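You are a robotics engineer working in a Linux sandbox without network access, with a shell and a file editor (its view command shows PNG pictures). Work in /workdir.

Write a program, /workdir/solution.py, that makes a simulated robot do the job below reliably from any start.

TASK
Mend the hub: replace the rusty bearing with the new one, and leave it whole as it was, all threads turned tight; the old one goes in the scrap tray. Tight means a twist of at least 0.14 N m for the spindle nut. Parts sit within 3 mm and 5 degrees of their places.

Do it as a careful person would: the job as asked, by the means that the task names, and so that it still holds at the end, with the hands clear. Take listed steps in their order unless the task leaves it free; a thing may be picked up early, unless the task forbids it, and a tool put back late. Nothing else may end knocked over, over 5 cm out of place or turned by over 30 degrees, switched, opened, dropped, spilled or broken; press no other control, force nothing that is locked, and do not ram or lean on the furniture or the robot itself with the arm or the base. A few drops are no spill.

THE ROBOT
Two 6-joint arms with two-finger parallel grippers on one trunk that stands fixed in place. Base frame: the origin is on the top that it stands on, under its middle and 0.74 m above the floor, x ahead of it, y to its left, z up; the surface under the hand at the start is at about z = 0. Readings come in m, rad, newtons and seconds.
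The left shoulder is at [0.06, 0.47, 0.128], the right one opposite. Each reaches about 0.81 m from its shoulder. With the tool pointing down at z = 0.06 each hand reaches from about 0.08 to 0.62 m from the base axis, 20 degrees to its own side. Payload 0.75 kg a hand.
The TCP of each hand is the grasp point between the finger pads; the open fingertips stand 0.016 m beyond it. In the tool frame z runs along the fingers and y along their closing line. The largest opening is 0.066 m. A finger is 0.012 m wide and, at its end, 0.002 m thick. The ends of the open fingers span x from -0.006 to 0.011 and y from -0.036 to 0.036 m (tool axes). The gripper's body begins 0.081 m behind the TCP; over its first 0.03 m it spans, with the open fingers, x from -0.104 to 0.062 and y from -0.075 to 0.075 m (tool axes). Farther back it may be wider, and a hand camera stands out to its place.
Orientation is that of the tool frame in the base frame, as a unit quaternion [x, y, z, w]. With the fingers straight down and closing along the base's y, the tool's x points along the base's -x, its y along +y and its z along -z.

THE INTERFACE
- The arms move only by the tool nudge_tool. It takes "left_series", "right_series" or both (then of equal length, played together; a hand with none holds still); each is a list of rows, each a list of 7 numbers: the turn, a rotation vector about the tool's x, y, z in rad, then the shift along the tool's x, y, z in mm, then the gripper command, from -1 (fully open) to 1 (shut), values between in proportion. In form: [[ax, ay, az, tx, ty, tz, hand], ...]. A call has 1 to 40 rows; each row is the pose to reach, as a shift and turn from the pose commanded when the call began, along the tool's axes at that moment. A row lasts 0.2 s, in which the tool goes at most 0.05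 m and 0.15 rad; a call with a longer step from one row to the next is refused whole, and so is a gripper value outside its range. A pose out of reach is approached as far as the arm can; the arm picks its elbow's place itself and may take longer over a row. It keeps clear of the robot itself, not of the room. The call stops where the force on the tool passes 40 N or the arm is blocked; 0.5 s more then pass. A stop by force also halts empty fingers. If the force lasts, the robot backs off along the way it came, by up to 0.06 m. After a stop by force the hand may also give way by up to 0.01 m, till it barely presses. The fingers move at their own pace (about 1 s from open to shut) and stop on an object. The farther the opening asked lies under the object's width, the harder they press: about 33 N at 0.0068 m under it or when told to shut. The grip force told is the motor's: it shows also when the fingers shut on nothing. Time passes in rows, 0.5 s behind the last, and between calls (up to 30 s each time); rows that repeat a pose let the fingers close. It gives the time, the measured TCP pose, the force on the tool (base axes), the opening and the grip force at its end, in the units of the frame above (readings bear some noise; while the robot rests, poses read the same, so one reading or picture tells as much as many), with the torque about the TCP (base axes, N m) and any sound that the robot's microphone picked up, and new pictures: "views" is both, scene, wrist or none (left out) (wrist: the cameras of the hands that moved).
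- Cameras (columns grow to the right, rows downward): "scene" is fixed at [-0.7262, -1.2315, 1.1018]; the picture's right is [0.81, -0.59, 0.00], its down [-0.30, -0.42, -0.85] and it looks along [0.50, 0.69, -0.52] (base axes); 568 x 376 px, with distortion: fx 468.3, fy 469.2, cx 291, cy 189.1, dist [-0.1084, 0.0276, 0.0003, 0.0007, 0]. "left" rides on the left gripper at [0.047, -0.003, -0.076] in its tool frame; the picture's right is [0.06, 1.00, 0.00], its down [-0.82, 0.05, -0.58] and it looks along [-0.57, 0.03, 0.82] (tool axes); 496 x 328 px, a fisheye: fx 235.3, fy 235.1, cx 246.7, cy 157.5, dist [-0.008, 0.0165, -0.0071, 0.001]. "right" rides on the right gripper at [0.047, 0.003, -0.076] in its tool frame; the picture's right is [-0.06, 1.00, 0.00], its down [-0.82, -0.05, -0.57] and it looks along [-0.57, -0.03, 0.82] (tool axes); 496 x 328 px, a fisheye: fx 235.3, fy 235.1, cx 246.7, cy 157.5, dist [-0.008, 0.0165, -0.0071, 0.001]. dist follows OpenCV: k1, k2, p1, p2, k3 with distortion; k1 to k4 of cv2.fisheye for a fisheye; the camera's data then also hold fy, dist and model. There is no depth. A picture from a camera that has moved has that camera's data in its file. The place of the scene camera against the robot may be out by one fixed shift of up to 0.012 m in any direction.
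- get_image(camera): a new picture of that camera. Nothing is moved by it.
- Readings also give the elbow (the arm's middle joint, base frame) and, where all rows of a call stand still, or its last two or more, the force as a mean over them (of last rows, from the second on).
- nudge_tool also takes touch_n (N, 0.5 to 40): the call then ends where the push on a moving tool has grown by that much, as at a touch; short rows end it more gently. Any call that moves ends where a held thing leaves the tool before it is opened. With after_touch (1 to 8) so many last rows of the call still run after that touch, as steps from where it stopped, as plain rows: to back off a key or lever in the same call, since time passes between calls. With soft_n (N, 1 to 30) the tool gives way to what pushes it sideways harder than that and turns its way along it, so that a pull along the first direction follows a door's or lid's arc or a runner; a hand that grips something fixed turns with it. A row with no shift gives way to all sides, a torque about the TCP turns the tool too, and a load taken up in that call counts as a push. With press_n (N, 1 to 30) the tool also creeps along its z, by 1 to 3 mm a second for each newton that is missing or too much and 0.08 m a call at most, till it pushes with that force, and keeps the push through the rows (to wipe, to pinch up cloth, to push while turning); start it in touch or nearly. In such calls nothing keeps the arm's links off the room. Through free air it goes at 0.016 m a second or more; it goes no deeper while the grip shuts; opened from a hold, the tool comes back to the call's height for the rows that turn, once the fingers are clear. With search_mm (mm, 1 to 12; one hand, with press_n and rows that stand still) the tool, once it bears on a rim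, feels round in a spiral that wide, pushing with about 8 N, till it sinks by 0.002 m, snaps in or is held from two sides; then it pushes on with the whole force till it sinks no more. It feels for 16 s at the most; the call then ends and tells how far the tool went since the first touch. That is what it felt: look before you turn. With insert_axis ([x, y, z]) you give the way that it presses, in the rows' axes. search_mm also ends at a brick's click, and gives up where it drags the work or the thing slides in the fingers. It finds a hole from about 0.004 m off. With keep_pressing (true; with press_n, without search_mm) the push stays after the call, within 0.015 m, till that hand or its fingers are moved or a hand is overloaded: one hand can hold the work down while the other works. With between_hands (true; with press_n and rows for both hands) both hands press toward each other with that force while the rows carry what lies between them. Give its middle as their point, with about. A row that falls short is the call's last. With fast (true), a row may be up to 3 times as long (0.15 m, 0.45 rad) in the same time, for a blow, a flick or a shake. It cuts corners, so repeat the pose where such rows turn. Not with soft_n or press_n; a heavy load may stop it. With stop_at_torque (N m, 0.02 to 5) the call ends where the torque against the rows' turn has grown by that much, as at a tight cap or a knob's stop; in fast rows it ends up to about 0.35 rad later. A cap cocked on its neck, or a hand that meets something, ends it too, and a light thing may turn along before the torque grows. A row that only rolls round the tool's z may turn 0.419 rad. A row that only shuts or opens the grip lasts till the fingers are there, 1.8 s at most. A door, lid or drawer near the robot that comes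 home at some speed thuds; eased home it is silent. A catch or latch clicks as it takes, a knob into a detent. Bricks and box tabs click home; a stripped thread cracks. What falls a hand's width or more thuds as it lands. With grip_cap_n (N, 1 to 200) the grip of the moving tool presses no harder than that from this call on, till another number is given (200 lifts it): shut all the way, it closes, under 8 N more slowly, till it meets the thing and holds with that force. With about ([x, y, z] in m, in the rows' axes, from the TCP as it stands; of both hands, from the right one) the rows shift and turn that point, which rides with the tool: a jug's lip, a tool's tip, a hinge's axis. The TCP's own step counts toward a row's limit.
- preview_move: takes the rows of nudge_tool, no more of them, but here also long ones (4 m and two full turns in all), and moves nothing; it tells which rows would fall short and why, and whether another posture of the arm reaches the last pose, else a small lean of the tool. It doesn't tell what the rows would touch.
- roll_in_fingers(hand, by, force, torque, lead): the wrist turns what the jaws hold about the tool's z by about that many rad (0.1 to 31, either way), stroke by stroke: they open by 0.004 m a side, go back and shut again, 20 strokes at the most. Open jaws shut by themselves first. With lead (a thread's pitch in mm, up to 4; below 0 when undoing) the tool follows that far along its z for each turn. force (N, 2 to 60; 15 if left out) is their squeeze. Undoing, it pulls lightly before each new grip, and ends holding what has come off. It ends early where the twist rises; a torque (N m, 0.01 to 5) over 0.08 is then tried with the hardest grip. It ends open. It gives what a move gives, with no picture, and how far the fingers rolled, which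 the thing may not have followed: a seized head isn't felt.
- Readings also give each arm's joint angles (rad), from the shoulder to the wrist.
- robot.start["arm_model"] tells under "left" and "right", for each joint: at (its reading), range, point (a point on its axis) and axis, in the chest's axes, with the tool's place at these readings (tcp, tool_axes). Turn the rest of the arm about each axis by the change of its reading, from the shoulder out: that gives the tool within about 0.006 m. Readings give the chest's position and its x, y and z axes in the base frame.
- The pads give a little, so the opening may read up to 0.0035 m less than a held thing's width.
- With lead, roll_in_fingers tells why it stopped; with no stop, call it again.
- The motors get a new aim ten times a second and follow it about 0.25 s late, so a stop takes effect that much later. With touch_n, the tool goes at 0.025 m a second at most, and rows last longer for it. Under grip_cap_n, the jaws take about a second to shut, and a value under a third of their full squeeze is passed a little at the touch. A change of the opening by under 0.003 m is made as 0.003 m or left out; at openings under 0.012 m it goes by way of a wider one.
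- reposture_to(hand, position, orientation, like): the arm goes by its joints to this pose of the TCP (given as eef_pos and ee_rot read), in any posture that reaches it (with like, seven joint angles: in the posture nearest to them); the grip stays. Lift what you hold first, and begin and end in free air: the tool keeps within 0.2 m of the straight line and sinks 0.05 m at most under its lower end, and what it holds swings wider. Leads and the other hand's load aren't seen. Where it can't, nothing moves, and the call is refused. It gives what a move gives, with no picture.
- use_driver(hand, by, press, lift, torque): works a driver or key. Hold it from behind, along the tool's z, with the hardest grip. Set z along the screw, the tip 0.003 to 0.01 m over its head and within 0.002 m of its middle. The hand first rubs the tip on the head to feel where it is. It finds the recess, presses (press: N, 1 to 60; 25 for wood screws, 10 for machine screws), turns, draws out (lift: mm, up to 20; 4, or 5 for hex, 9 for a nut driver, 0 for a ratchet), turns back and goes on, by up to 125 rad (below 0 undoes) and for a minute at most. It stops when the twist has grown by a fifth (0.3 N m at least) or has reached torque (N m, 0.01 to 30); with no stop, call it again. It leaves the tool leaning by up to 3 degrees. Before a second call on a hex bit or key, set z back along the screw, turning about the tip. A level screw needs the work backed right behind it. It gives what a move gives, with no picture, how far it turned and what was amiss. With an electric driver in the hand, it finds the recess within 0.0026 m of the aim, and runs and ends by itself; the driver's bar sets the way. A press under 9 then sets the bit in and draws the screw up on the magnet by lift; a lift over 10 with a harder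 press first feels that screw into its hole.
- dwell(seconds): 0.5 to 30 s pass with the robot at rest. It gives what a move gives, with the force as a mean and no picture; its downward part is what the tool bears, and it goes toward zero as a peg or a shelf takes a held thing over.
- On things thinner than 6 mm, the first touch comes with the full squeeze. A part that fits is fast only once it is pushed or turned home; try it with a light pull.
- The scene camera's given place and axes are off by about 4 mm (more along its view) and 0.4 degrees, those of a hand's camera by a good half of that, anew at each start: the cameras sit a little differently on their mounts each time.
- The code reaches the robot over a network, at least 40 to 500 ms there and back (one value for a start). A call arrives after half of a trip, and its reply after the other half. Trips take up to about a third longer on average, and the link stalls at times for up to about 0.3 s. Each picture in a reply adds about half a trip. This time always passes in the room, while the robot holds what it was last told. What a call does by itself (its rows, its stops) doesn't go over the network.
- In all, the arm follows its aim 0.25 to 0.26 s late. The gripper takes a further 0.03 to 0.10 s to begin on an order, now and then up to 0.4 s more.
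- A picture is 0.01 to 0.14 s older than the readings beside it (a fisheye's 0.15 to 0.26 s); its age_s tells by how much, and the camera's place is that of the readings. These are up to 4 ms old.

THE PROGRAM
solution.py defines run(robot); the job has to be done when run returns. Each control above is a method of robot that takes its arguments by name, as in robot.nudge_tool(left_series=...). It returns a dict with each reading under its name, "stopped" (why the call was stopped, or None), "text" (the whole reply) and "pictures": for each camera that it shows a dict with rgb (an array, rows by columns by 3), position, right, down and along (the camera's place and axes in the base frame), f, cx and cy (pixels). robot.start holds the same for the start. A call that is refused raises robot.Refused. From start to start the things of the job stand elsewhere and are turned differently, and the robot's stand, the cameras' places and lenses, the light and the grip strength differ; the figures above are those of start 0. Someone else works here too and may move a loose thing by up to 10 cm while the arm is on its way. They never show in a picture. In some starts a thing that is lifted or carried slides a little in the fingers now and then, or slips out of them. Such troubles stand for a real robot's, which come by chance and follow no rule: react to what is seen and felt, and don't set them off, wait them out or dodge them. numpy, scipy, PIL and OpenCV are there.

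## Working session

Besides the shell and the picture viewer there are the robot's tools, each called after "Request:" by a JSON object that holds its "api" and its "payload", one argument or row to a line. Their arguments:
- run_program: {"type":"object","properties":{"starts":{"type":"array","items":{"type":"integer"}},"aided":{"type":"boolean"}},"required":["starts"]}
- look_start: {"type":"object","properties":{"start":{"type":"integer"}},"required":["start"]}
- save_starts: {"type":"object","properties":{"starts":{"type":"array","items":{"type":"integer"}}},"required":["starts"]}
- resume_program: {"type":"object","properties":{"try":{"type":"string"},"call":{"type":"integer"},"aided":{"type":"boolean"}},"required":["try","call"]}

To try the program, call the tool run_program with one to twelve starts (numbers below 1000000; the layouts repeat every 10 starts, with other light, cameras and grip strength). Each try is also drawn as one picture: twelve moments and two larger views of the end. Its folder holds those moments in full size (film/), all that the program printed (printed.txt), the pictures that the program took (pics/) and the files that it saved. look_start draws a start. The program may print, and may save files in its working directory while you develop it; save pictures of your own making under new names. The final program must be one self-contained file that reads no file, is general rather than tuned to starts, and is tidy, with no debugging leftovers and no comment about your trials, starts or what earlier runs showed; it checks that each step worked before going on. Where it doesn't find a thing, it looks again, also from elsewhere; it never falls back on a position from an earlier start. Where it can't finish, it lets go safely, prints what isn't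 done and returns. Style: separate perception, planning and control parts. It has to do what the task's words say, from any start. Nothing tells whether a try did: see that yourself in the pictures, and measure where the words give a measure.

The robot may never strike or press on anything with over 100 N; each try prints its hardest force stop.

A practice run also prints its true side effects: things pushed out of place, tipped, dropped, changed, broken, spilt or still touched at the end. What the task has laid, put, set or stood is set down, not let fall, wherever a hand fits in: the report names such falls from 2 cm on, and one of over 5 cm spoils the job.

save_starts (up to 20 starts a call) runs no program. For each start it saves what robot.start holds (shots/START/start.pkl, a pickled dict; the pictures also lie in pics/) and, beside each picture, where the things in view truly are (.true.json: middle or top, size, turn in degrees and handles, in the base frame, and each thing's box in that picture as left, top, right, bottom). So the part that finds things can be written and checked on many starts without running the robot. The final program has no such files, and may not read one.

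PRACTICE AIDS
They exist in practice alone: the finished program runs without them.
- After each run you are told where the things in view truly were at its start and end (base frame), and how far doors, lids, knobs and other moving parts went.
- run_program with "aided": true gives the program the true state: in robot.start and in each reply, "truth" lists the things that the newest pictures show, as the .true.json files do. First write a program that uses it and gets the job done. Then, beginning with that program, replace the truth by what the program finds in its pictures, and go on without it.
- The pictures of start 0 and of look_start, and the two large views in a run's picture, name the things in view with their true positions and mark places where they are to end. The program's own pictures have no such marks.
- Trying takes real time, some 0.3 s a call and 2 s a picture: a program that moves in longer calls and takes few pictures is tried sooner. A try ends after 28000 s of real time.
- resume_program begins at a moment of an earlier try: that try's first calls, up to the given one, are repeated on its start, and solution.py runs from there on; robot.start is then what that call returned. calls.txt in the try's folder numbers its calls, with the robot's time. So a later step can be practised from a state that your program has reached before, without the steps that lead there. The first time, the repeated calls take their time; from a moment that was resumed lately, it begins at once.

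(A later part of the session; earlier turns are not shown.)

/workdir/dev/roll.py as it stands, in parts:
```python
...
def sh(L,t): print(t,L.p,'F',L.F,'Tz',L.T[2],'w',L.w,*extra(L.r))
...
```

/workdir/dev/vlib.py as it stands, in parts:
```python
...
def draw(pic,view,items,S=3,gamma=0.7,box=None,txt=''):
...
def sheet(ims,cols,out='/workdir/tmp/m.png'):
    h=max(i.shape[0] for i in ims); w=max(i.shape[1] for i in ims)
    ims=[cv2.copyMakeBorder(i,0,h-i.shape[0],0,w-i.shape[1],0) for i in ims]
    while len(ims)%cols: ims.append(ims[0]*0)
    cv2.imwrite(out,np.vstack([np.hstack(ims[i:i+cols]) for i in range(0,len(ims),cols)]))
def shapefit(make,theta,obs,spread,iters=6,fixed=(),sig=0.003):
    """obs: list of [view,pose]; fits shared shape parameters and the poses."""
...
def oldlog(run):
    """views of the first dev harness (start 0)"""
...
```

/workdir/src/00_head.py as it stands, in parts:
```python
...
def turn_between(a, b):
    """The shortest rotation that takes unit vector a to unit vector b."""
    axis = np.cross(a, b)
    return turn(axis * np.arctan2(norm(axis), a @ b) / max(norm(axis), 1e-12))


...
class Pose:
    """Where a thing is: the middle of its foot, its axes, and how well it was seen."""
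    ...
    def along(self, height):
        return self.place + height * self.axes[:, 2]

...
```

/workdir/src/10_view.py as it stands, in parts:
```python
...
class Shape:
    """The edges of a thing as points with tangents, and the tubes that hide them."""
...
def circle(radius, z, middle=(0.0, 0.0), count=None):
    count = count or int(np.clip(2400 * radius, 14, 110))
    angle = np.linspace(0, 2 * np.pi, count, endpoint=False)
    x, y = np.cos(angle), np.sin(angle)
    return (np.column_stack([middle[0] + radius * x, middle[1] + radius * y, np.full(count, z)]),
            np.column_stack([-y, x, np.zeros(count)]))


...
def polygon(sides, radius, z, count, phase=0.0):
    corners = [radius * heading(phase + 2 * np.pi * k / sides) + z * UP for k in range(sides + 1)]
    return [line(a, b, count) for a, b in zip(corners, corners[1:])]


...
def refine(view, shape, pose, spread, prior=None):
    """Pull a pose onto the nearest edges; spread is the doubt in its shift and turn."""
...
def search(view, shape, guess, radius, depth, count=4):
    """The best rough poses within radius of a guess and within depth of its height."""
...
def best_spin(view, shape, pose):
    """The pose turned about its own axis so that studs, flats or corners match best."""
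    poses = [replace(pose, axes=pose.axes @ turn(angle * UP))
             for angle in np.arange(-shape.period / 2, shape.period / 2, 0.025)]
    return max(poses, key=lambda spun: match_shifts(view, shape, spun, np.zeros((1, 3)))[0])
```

View /workdir/tmp/m.png

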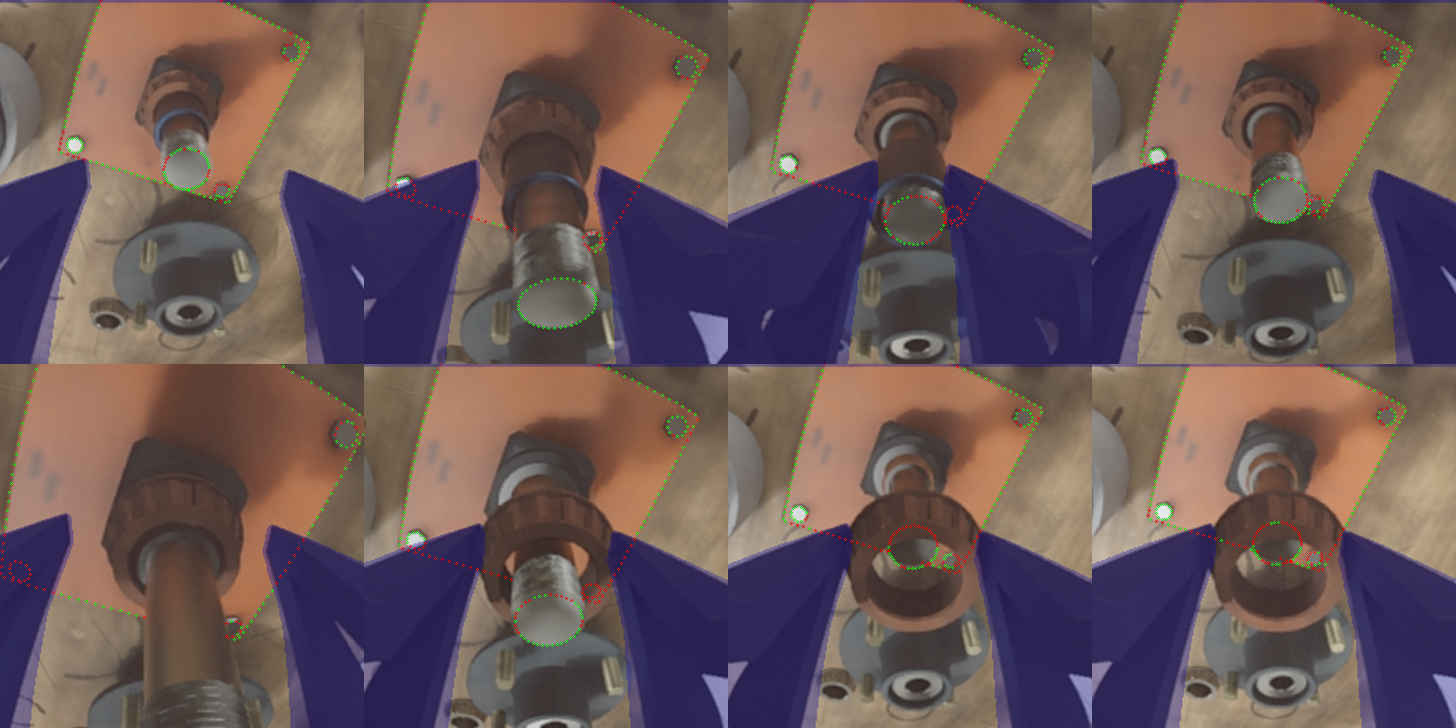

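```bash
cd /workdir; cat > tmp/f4.py <<'EOF'
exec(open('/workdir/dev/vlib.py').read())
TILT=turn_between(np.array([np.sin(.0506),np.sin(.0079),.9987]),UP)
def fix(v):
    if v.side=='left': t=v.tool; v.camera=Pose(t.place+TILT@(v.camera.place-t.place),TILT@v.camera.axes); v.tool=Pose(t.place,TILT@t.axes)
    return v
L={k:[fix(v) for v in oldlog(k+'_start0')] for k in('008','011','012','018','019','025','026','029')}
def cap(r0,z0,r1,z1,r2,z2): return Shape.of(circle(r0,z0,count=60),circle(r1,z1,count=50),circle(r2,z2,count=30),tubes=[(0,r1-.001,0,z1)])
def nut(r,z,ri,zi,r0,z0): return Shape.of(*polygon(6,r,z,7),circle(ri,zi,count=28),*polygon(6,r0,z0,5),tubes=[(ri,.0138,0,z)],period=np.pi/3)
def washer(r,ri): return Shape.of(circle(r,.003,count=44),circle(ri,.003,count=26))
def outer(r,ri): return Shape.of(circle(r,.016,count=48),circle(ri,.016,count=26))
def spacer(r,ri,z,r0): return Shape.of(circle(r,z,count=36),circle(ri,z,count=30),circle(r0,0,count=36),tubes=[(ri,r-.0003,0,z)])
def inner(r,ri,z,r0,z0): return Shape.of(circle(r,z,count=46),circle(ri,z,count=36),circle(r0,z0,count=56),tubes=[(ri,r-.0003,0,z)])
jobs=[(cap,dict(r0=.0255,z0=.005,r1=.0205,z1=.035,r2=.0225,z2=.005),'red grease cap',[('029',-2),('008',0),('008',1),('025',10)],('z1','z2')),
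(nut,dict(r=.0165,z=.016,ri=.009,zi=.016,r0=.0165,z0=0),'spindle nut',[('029',3),('029',4),('012',0),('025',10),('011',3),('008',3)],('zi','z0')),
(washer,dict(r=.016,ri=.0098),'spindle washer',[('019',0),('025',10),('018',-2),('012',1)],()),
(outer,dict(r=.019,ri=.0105),'small outer bearing',[('019',1),('019',2),('025',4),('025',0)],()),
(spacer,dict(r=.0125,ri=.0102,z=.029,r0=.0125),'bearing spacer',[('025',10),('025',9),('025',5),('025',7)],('z',)),
(inner,dict(r=.018,ri=.0138,z=.016,r0=.0225,z0=.001),'rusty bearing',[('026',3),('026',4),('026',2),('026',5),('026',6),('025',11)],('z','z0'))]
ims=[]
for make,th,name,which,fixed in jobs:
    obs=[]
    for run,i in which:
        v=L[run][i]
        if name not in v.truth or v.side!='left': print('skip',name,run,i); continue
        t=v.truth[name]; g=Pose(np.array(t['centre'])+[-.0025,.002,-t['size'][2]/2]); sh=make(**th); sp=np.array([.003,.003,.001,.01,.01,.3])
        if sh.period: g=best_spin(v,sh,search(v,Shape.of(circle(.009,.016)),g,0.004,0)[0])
        q=search(v,sh,g,0.005,0.0)[0]
        obs.append([v,q])
    th=shapefit(make,th,obs,sp,fixed=fixed,sig=0.0015)
    for v,q in obs:
        q=refine(v,make(**th),q,np.array([.005]*3+[.01,.01,.3])); t=v.truth[name]; print('  ',name,((q.along(t['size'][2]/2)-t['centre'])*1000).round(1),round(q.score,2),round(np.degrees(q.yaw)),t['yaw'])
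        ims.append(draw(v.pic,v,[(make(**th),q)],S=2,box=104))
sheet(ims,7)
EOF
python3 tmp/f4.py | sed 's/np.float64//g'
```

```text
{'r0': (0.0259), 'z0': (0.0017), 'r1': (0.0199), 'z1': 0.035, 'r2': (0.0229), 'z2': 0.005}
   red grease cap [-4.7  7.2  1.9] 0.35 21 -96.0
   red grease cap [-2.2  5.7 -0.1] 0.39 11 -97.0
   red grease cap [-6.6  6.4 -0.1] 0.33 0 -97.0
   red grease cap [4.1 0.4 0.2] 0.39 0 -97.0
{'r': (0.0162), 'z': (0.0165), 'ri': (0.0096), 'zi': 0.016, 'r0': (0.0156), 'z0': 0}
   spindle nut [-2.9  2.9 -0.6] 0.58 -1 -63.0
   spindle nut [-3.1  2.9  0.6] 0.64 -2 -63.0
   spindle nut [-2.1  2.  -0.2] 0.73 20 -163.0
   spindle nut [-0.5  0.4 -1.7] 0.7 21 -163.0
   spindle nut [-2.5  3.1 -0.3] 0.55 1 -61.0
   spindle nut [-2.4  3.1 -0.1] 0.54 -28 -90.0
{'r': (0.0165), 'ri': (0.0092)}
   spindle washer [-2.8  1.   0.1] 0.93 2 -85.0
   spindle washer [-5.1  3.3 -0.3] 0.9 0 -85.0
   spindle washer [-2.2  2.7  0.4] 0.57 0 -83.0
   spindle washer [-2.9  2.1 -2.4] 0.59 -10 -90.0
{'r': (0.0191), 'ri': (0.0105)}
   small outer bearing [-2.5  1.1 -3.2] 0.72 6 -90.0
   small outer bearing [-2.3  1.1 -2.6] 0.56 3 -90.0
   small outer bearing [ 2.9 -0.9  0.2] 0.75 0 -79.0
   small outer bearing [-0.3 -0.5  1.7] 0.84 -2 -92.0
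{'r': (0.0125), 'ri': (0.0099), 'z': 0.029, 'r0': (0.0124)}
   bearing spacer [-3.4  0.2 -1.8] 0.83 -4 -88.0
   bearing spacer [-2.2  3.2 -0.7] 0.6 -7 -87.0
   bearing spacer [-3.1  3.1 -0.8] 0.53 6 -90.0
   bearing spacer [-2.8  3.3  0.8] 0.36 1 -87.0
{'r': (0.0188), 'ri': (0.014), 'z': 0.016, 'r0': (0.0229), 'z0': 0.001}
   rusty bearing [-2.2  1.4 -0.6] 0.57 1 -86.0
   rusty bearing [-2.2  1.8 -0.6] 0.58 2 -86.0
   rusty bearing [-1.4  1.4 -0.6] 0.45 -1 -86.0
   rusty bearing [-2.   1.7 -0.6] 0.47 2 -86.0
   rusty bearing [-2.1  1.2 -1. ] 0.59 2 -86.0
   rusty bearing [-1.7  2.  -0.4] 0.59 0 -90.0
```

View /workdir/tmp/m.png

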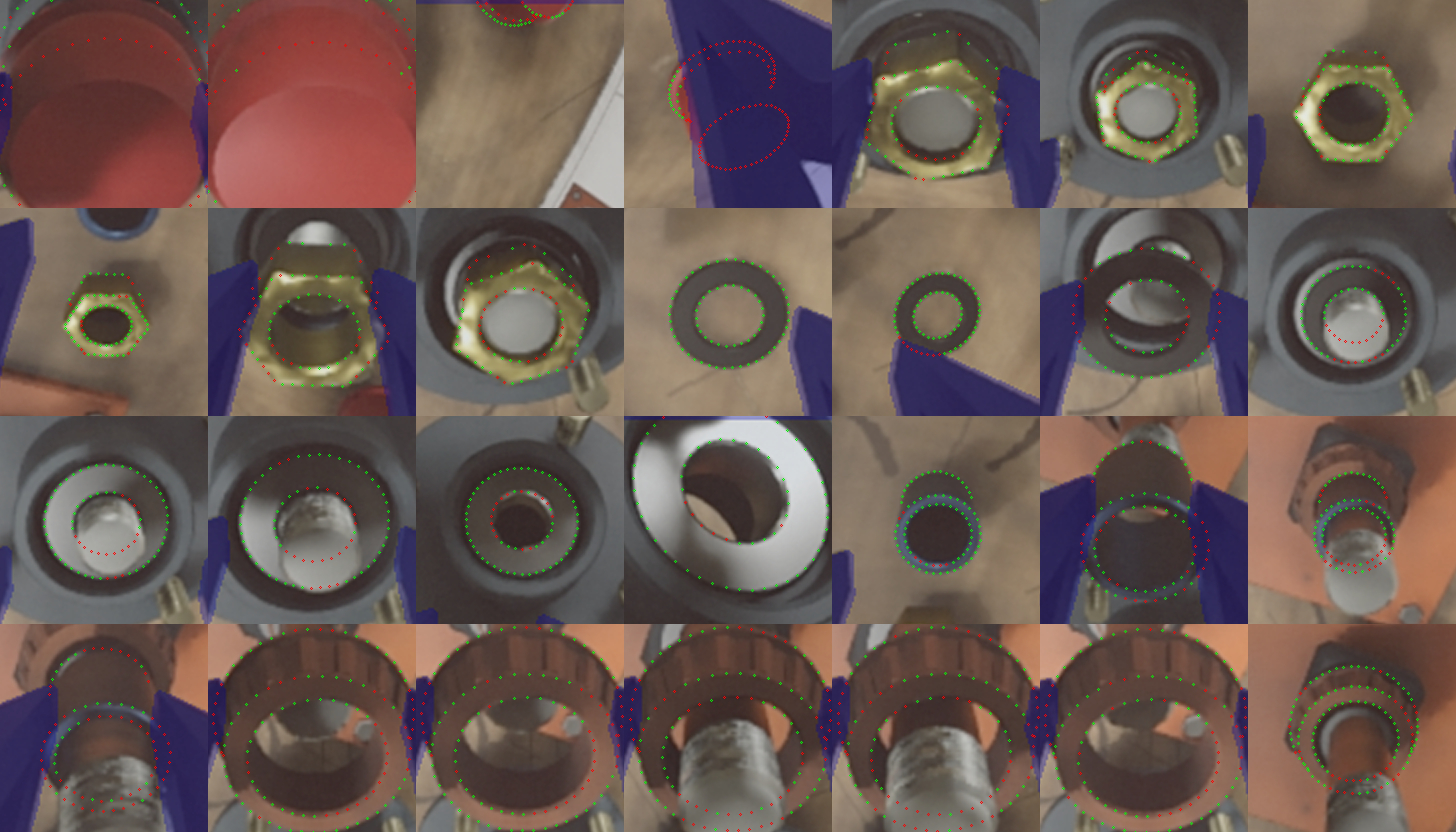

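```bash
cd /workdir; ls . src dev tmp runs; cat src/00_head.py src/10_view.py src/11_hand.py
```

```text
.:
dev
pics
runs
shots
solution.py
src
start0
tmp

dev:
base.py
camlib.py
e1.py
e10.py
e11.py
e12.py
e13.py
e14.py
e15.py
e16.py
e17.py
e18.py
e19.py
e2.py
e20.py
e21.py
e22.py
e3.py
e4.py
e5.py
e6.py
e7.py
e8.py
e9.py
kin.py
last.sh
mk.sh
model.py
mont.py
roll.py
two.py
vlib.py

runs:
002_start1
003_start0
004_start0
005_start0
006_start0
007_start0
007_start2
007_start7
008_start0
009_start0
010_start0
011_start0
012_start0
013_start0
014_start0
015_start0
016_start0
017_start0
018_start0
019_start0
020_start0
021_start0
022_start0
023_start0
024_start0
025_start0
026_start0
027_start0
028_start0
029_start0

src:
00_head.py
10_view.py
11_hand.py

tmp:
f1.py
f2.py
f3.py
f4.py
k2.py
m.png
m2.png
scenes0.png
scenes1.png
"""Replace the rusty inner bearing of a trailer hub with two arms.

The file has four parts: geometry, perception, planning and control; the job
at the end strings them together. Lengths are in metres, angles in radians.
"""
from dataclasses import dataclass, field, replace

import cv2
import numpy as np
from scipy.spatial.transform import Rotation

UP = np.array([0.0, 0.0, 1.0])


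# ---------------------------------------------------------------- geometry

def turn(vector):
    """The matrix of a rotation vector."""
    return cv2.Rodrigues(np.array(vector, float))[0]


def turn_vector(matrix):
    """The rotation vector of a matrix."""
    return Rotation.from_matrix(matrix).as_rotvec()


def turn_between(a, b):
    """The shortest rotation that takes unit vector a to unit vector b."""
    axis = np.cross(a, b)
    return turn(axis * np.arctan2(norm(axis), a @ b) / max(norm(axis), 1e-12))


def norm(vector):
    return float(np.linalg.norm(vector))


def wrap(angle, period=2 * np.pi):
    return (angle + period / 2) % period - period / 2


def heading(angle):
    return np.array([np.cos(angle), np.sin(angle), 0.0])


def at_height(point, z):
    return np.array([point[0], point[1], z])


def hand_axes(yaw, lean=0.0):
    """Fingers down with the camera behind the heading yaw, leaning camera-up by lean."""
    return turn(yaw * UP) @ turn([0.0, np.pi + lean, 0.0])


@dataclass
class Pose:
    """Where a thing is: the middle of its foot, its axes, and how well it was seen."""
    place: np.ndarray
    axes: np.ndarray = field(default_factory=lambda: np.eye(3))
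    score: float = 0.0

    def apply(self, points):
        return np.asarray(points) @ self.axes.T + self.place

    def along(self, height):
        return self.place + height * self.axes[:, 2]

    @property
    def yaw(self):
        return float(np.arctan2(self.axes[1, 0], self.axes[0, 0]))

    @property
    def tilt(self):
        return float(np.arccos(np.clip(self.axes[2, 2], -1, 1)))


# -------------------------------------------------------------- perception

def sample(image, pixels):
    """Bilinear values of an image at an array of (column, row) places."""
    flat = np.asarray(pixels, np.float32).reshape(-1, 2)
    rows = np.resize(flat, (-(-len(flat) // 1024), 1024, 2))
    values = cv2.remap(image, rows, None, cv2.INTER_LINEAR)
    values = values.reshape(rows.shape[0] * 1024, -1)[:len(flat)]
    return values.reshape(np.shape(pixels)[:-1] + image.shape[2:])


class View:
    """One picture with its camera, its edges and its colours."""

    def __init__(self, picture, camera=None):
        axes = np.array([picture["right"], picture["down"], picture["along"]], float).T
        self.camera = camera or Pose(np.array(picture["position"], float),
                                     Rotation.from_matrix(axes).as_matrix())
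        self.focal = np.array([picture["f"], picture.get("fy", picture["f"])])
        self.middle = np.array([picture["cx"], picture["cy"]])
        self.lens = np.array(picture["dist"], float)
        self.fisheye = picture["model"] == "fisheye"
        rgb = cv2.GaussianBlur(np.asarray(picture["rgb"], np.float32), (0, 0), 0.8)
        self.bright = rgb.mean(axis=2)
        logs = np.log(cv2.GaussianBlur(rgb, (0, 0), 0.8) + 6)
        self.chroma = logs[..., :2] - logs[..., 1:]
        lit = (rgb.max(axis=2) > 6).astype(np.uint8)
        self.usable = cv2.erode(lit, np.ones((5, 5))).astype(np.float32)
        self.usable[[0, 1, -2, -1]] = self.usable[:, [0, 1, -2, -1]] = 0
        self._find_edges(rgb)

    def _find_edges(self, rgb):
        dx, dy = (cv2.Scharr(rgb, -1, *order) / 32 for order in ((1, 0), (0, 1)))
        xx, xy, yy = ((a * b).mean(axis=2) for a, b in ((dx, dx), (dx, dy), (dy, dy)))
        self.tensor = np.dstack([xx + yy, xx - yy, 2 * xy])
        grain = np.percentile(np.sqrt(xx + yy)[self.usable > 0], 30)
        self.faint = 1.5 * grain + 0.012 * cv2.GaussianBlur(self.bright, (0, 0), 3) + 0.3
        self.edges = self.tensor[..., 1:] / (xx + yy + self.faint ** 2)[..., None]

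    def _distort(self, radius):
        k = self.lens if self.fisheye else [*self.lens[:2], 0, 0]
        square = radius * radius
        return 1 + square * (k[0] + square * (k[1] + square * (k[2] + square * k[3])))

    def project(self, points):
        local = (points - self.camera.place) @ self.camera.axes
        side = np.hypot(local[..., 0], local[..., 1]) + 1e-12
        angle = np.minimum(np.arctan2(side, local[..., 2]), 1.45)
        radius = angle if self.fisheye else np.tan(angle)
        scale = radius * self._distort(radius) / side
        return local[..., :2] * scale[..., None] * self.focal + self.middle

    def rays(self, pixels):
        offset = (np.asarray(pixels, float) - self.middle) / self.focal
        seen = np.linalg.norm(offset, axis=-1, keepdims=True) + 1e-12
        radius = seen
        for _ in range(8):
            radius = seen / self._distort(radius)
        angle = radius if self.fisheye else np.arctan(radius)
        local = np.concatenate([offset / seen * np.sin(angle), np.cos(angle)], axis=-1)
        return local @ self.camera.axes.T

    def on_level(self, pixels, z):
        rays = self.rays(pixels)
        reach = (z - self.camera.place[2]) / np.minimum(rays[..., 2:], -1e-3)
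        return self.camera.place + rays * reach

    def hide(self, outline):
        """Leave out the part of the picture that a closed outline in space covers."""
        steps = np.linspace(0, 1, 8, endpoint=False)[:, None, None]
        dense = outline + steps * (np.roll(outline, -1, axis=0) - outline)
        pixels = np.round(self.project(dense.transpose(1, 0, 2).reshape(-1, 3))).astype(np.int32)
        cv2.fillPoly(self.usable, [pixels], 0)
        cv2.polylines(self.usable, [pixels], True, 0, 4)


@dataclass
class Shape:
    """The edges of a thing as points with tangents, and the tubes that hide them."""
    points: np.ndarray
    tangents: np.ndarray
    tubes: tuple = ()
    period: float = 0.0

    @staticmethod
    def of(*outlines, tubes=(), period=0.0):
        return Shape(*(np.vstack(part) for part in zip(*outlines)), tuple(tubes), period)

    def visible(self, eye):
        """Which edge points an eye sees; tubes are (inner, outer, foot, top) round z."""
        seen = np.ones(len(self.points), bool)
        start, rise = self.points[:, :2], np.maximum(eye[2] - self.points[:, 2], 1e-4)
        slope = (eye[:2] - start) / rise[:, None]
        nearest = -(start * slope).sum(axis=1) / ((slope * slope).sum(axis=1) + 1e-12)
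        for inner, outer, foot, top in self.tubes:
            low, high = np.maximum(foot - self.points[:, 2], 0), top - self.points[:, 2]
            low, high = low + 0.0005, high - 0.0002
            radii = [np.linalg.norm(start + slope * t[:, None], axis=1)
                     for t in (np.clip(nearest, low, high), low, high)]
            seen &= ~((high > low) & (radii[0] < outer) & (np.maximum(*radii[1:]) > inner))
        return seen


def circle(radius, z, middle=(0.0, 0.0), count=None):
    count = count or int(np.clip(2400 * radius, 14, 110))
    angle = np.linspace(0, 2 * np.pi, count, endpoint=False)
    x, y = np.cos(angle), np.sin(angle)
    return (np.column_stack([middle[0] + radius * x, middle[1] + radius * y, np.full(count, z)]),
            np.column_stack([-y, x, np.zeros(count)]))


def line(start, end, count):
    start, end = np.array(start, float), np.array(end, float)
    steps = (np.arange(count)[:, None] + 0.5) / count
    return start + steps * (end - start), np.tile((end - start) / norm(end - start), (count, 1))


def polygon(sides, radius, z, count, phase=0.0):
    corners = [radius * heading(phase + 2 * np.pi * k / sides) + z * UP for k in range(sides + 1)]
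    return [line(a, b, count) for a, b in zip(corners, corners[1:])]


def outline_in(view, shape, pose):
    """The visible edge points of a shape: in space, in the picture, and their normals there."""
    seen = shape.visible((view.camera.place - pose.place) @ pose.axes)
    points = pose.apply(shape.points[seen])
    pixels = view.project(points)
    along = view.project(points + 1e-4 * shape.tangents[seen] @ pose.axes.T) - pixels
    along /= np.linalg.norm(along, axis=1, keepdims=True) + 1e-12
    return points, pixels, np.column_stack([-along[:, 1], along[:, 0]])


def doubled(normals):
    return np.column_stack([normals[:, 0] ** 2 - normals[:, 1] ** 2, 2 * normals[:, 0] * normals[:, 1]])


def match_shifts(view, shape, pose, shifts):
    """How well the shape lies on the picture's edges after each of the shifts."""
    points, _, normals = outline_in(view, shape, pose)
    pixels = view.project(points + shifts[:, None])
    usable = sample(view.usable, pixels)
    agreement = (sample(view.edges, pixels) * doubled(normals)).sum(axis=2)
    return (agreement * usable).sum(axis=1) / (0.7 * usable.sum(axis=1) + 0.3 * len(points) + 1e-9)


def nearest_edges(view, pixels, normals, reach):
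    """For each point, the offset of the best edge along its normal, and that edge's weight."""
    offsets = np.arange(-reach - 0.5, reach + 0.75, 0.5)
    tensor = sample(view.tensor, pixels[:, None] + offsets[:, None] * normals[:, None])
    agreement = (tensor[..., 1:] * doubled(normals)[:, None]).sum(axis=2)
    strength = np.sqrt(np.maximum(agreement, 0))
    before, here, after = strength[:, :-2], strength[:, 1:-1], strength[:, 2:]
    clear = (here ** 2 / (tensor[:, 1:-1, 0] + sample(view.faint, pixels)[:, None] ** 2 + 1e-9))
    merit = clear * (here >= before) * (here > after)
    best = np.argmax(merit * here ** 0.3 * np.exp(-0.7 * (offsets[1:-1] / reach) ** 2), axis=1)
    pick = np.arange(len(pixels)), best
    bend = np.minimum(before[pick] - 2 * here[pick] + after[pick], -1e-6)
    offset = offsets[1:-1][best] + np.clip(0.25 * (before[pick] - after[pick]) / bend, -0.3, 0.3)
    return offset, merit[pick] * (sample(view.usable, pixels) > 0.99)


def refine(view, shape, pose, spread, prior=None):
    """Pull a pose onto the nearest edges; spread is the doubt in its shift and turn."""
    prior = prior or pose
    stiffness = 1 / np.maximum(spread, 1e-7) ** 2
    for reach in (3.0, 2.5, 2.0, 1.5, 1.5, 1.5):
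        points, pixels, normals = outline_in(view, shape, pose)
        offset, weight = nearest_edges(view, pixels, normals, reach)
        slopes = np.column_stack([((view.project(points + 1e-5 * axis) - pixels) * normals).sum(axis=1)
                                  for axis in np.eye(3)]) / 1e-5
        jacobian = np.hstack([slopes, np.cross(points - pose.place, slopes)])
        drift = np.r_[pose.place - prior.place, turn_vector(pose.axes @ prior.axes.T)]
        step = np.zeros(6)
        for _ in range(3):
            trust = 0.5 * weight / (1 + ((offset - jacobian @ step) / (0.35 * reach)) ** 2) ** 2
            step = np.linalg.solve((jacobian.T * trust) @ jacobian + np.diag(stiffness),
                                   jacobian.T @ (trust * offset) - stiffness * drift)
        pose = Pose(pose.place + step[:3], turn(step[3:]) @ pose.axes)
    _, pixels, normals = outline_in(view, shape, pose)
    offset, weight = nearest_edges(view, pixels, normals, 2.0)
    usable = sample(view.usable, pixels) > 0.99
    support = (weight * np.exp(-0.5 * (offset / 0.8) ** 2)).sum()
    return replace(pose, score=float(support / (0.8 * usable.sum() + 0.2 * len(usable) + 1e-9)))


def search(view, shape, guess, radius, depth, count=4):
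    """The best rough poses within radius of a guess and within depth of its height."""
    sight = guess.apply(shape.points.mean(axis=0)) - view.camera.place
    pitch = max(1.6 * norm(sight) / view.focal[0], radius / 32)
    across = np.arange(-np.ceil(radius / pitch), np.ceil(radius / pitch) + 1) * pitch
    grid = np.stack(np.meshgrid(across, across, [0.0]), axis=-1).reshape(len(across), -1, 3)
    size = np.linalg.norm(shape.points[:, :2], axis=1).max()
    rise = min(pitch * abs(sight[2]) / size, 0.006)
    found = []
    for z in np.arange(-np.floor(depth / rise), np.floor(depth / rise) + 1) * rise:
        shifts = grid + sight * z / sight[2]
        scores = match_shifts(view, shape, guess, shifts.reshape(-1, 3)).reshape(grid.shape[:2])
        peaks = scores >= cv2.dilate(scores, np.ones((5, 5)))
        found += zip(scores[peaks], shifts[peaks])
    found.sort(key=lambda entry: -entry[0])
    return [Pose(guess.place + shift, guess.axes, score) for score, shift in found[:count]]


def best_spin(view, shape, pose):
    """The pose turned about its own axis so that studs, flats or corners match best."""
    poses = [replace(pose, axes=pose.axes @ turn(angle * UP))
             for angle in np.arange(-shape.period / 2, shape.period / 2, 0.025)]
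    return max(poses, key=lambda spun: match_shifts(view, shape, spun, np.zeros((1, 3)))[0])


FINGER_REACH = 0.016
FINGER_MIDDLE = 0.0025


def fingertip_shape(opening):
    """The outline of both fingertips in the tool frame."""
    lines = []
    for side in (-1, 1):
        y = side * opening / 2
        lines += [line([0.0076, y, 0.016], [-0.0015, y, 0.016], 8),
                  line([-0.0015, y, 0.014], [-0.0107, y + side * 0.0027, -0.009], 12),
                  line([0.0089, y + side * 0.001, 0.016], [0.0133, y + side * 0.0142, -0.009], 16)]
    return Shape.of(*lines)


def finger_outlines(opening):
    """Closed outlines in the tool frame that cover the fingers in a hand's picture."""
    outline = np.array([[0.008, 0.0, 0.016], [0.017, 0.025, -0.029], [0.024, 0.06, -0.035],
                        [0.0, 0.12, -0.07], [-0.06, 0.008, -0.085], [-0.0107, 0.0027, -0.009],
                        [-0.0015, 0.0, 0.016]]) + [0.0, opening / 2, 0.0]
    return outline, outline * [1, -1, 1]


def calibrate_mount(picture, mount, opening):
    """The camera's true place on the hand, from where it sees the fingertips."""
    view, shape = View(picture, mount), fingertip_shape(opening)
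    origin, spread = Pose(np.zeros(3)), np.r_[[0.003] * 3, [0.0] * 3]
    fits = [refine(view, shape, rough, spread, origin)
            for rough in search(view, shape, origin, 0.008, 0.007)]
    best = max(fits, key=lambda fit: fit.score)
    return Pose(mount.place - best.place, mount.axes, best.score)
```

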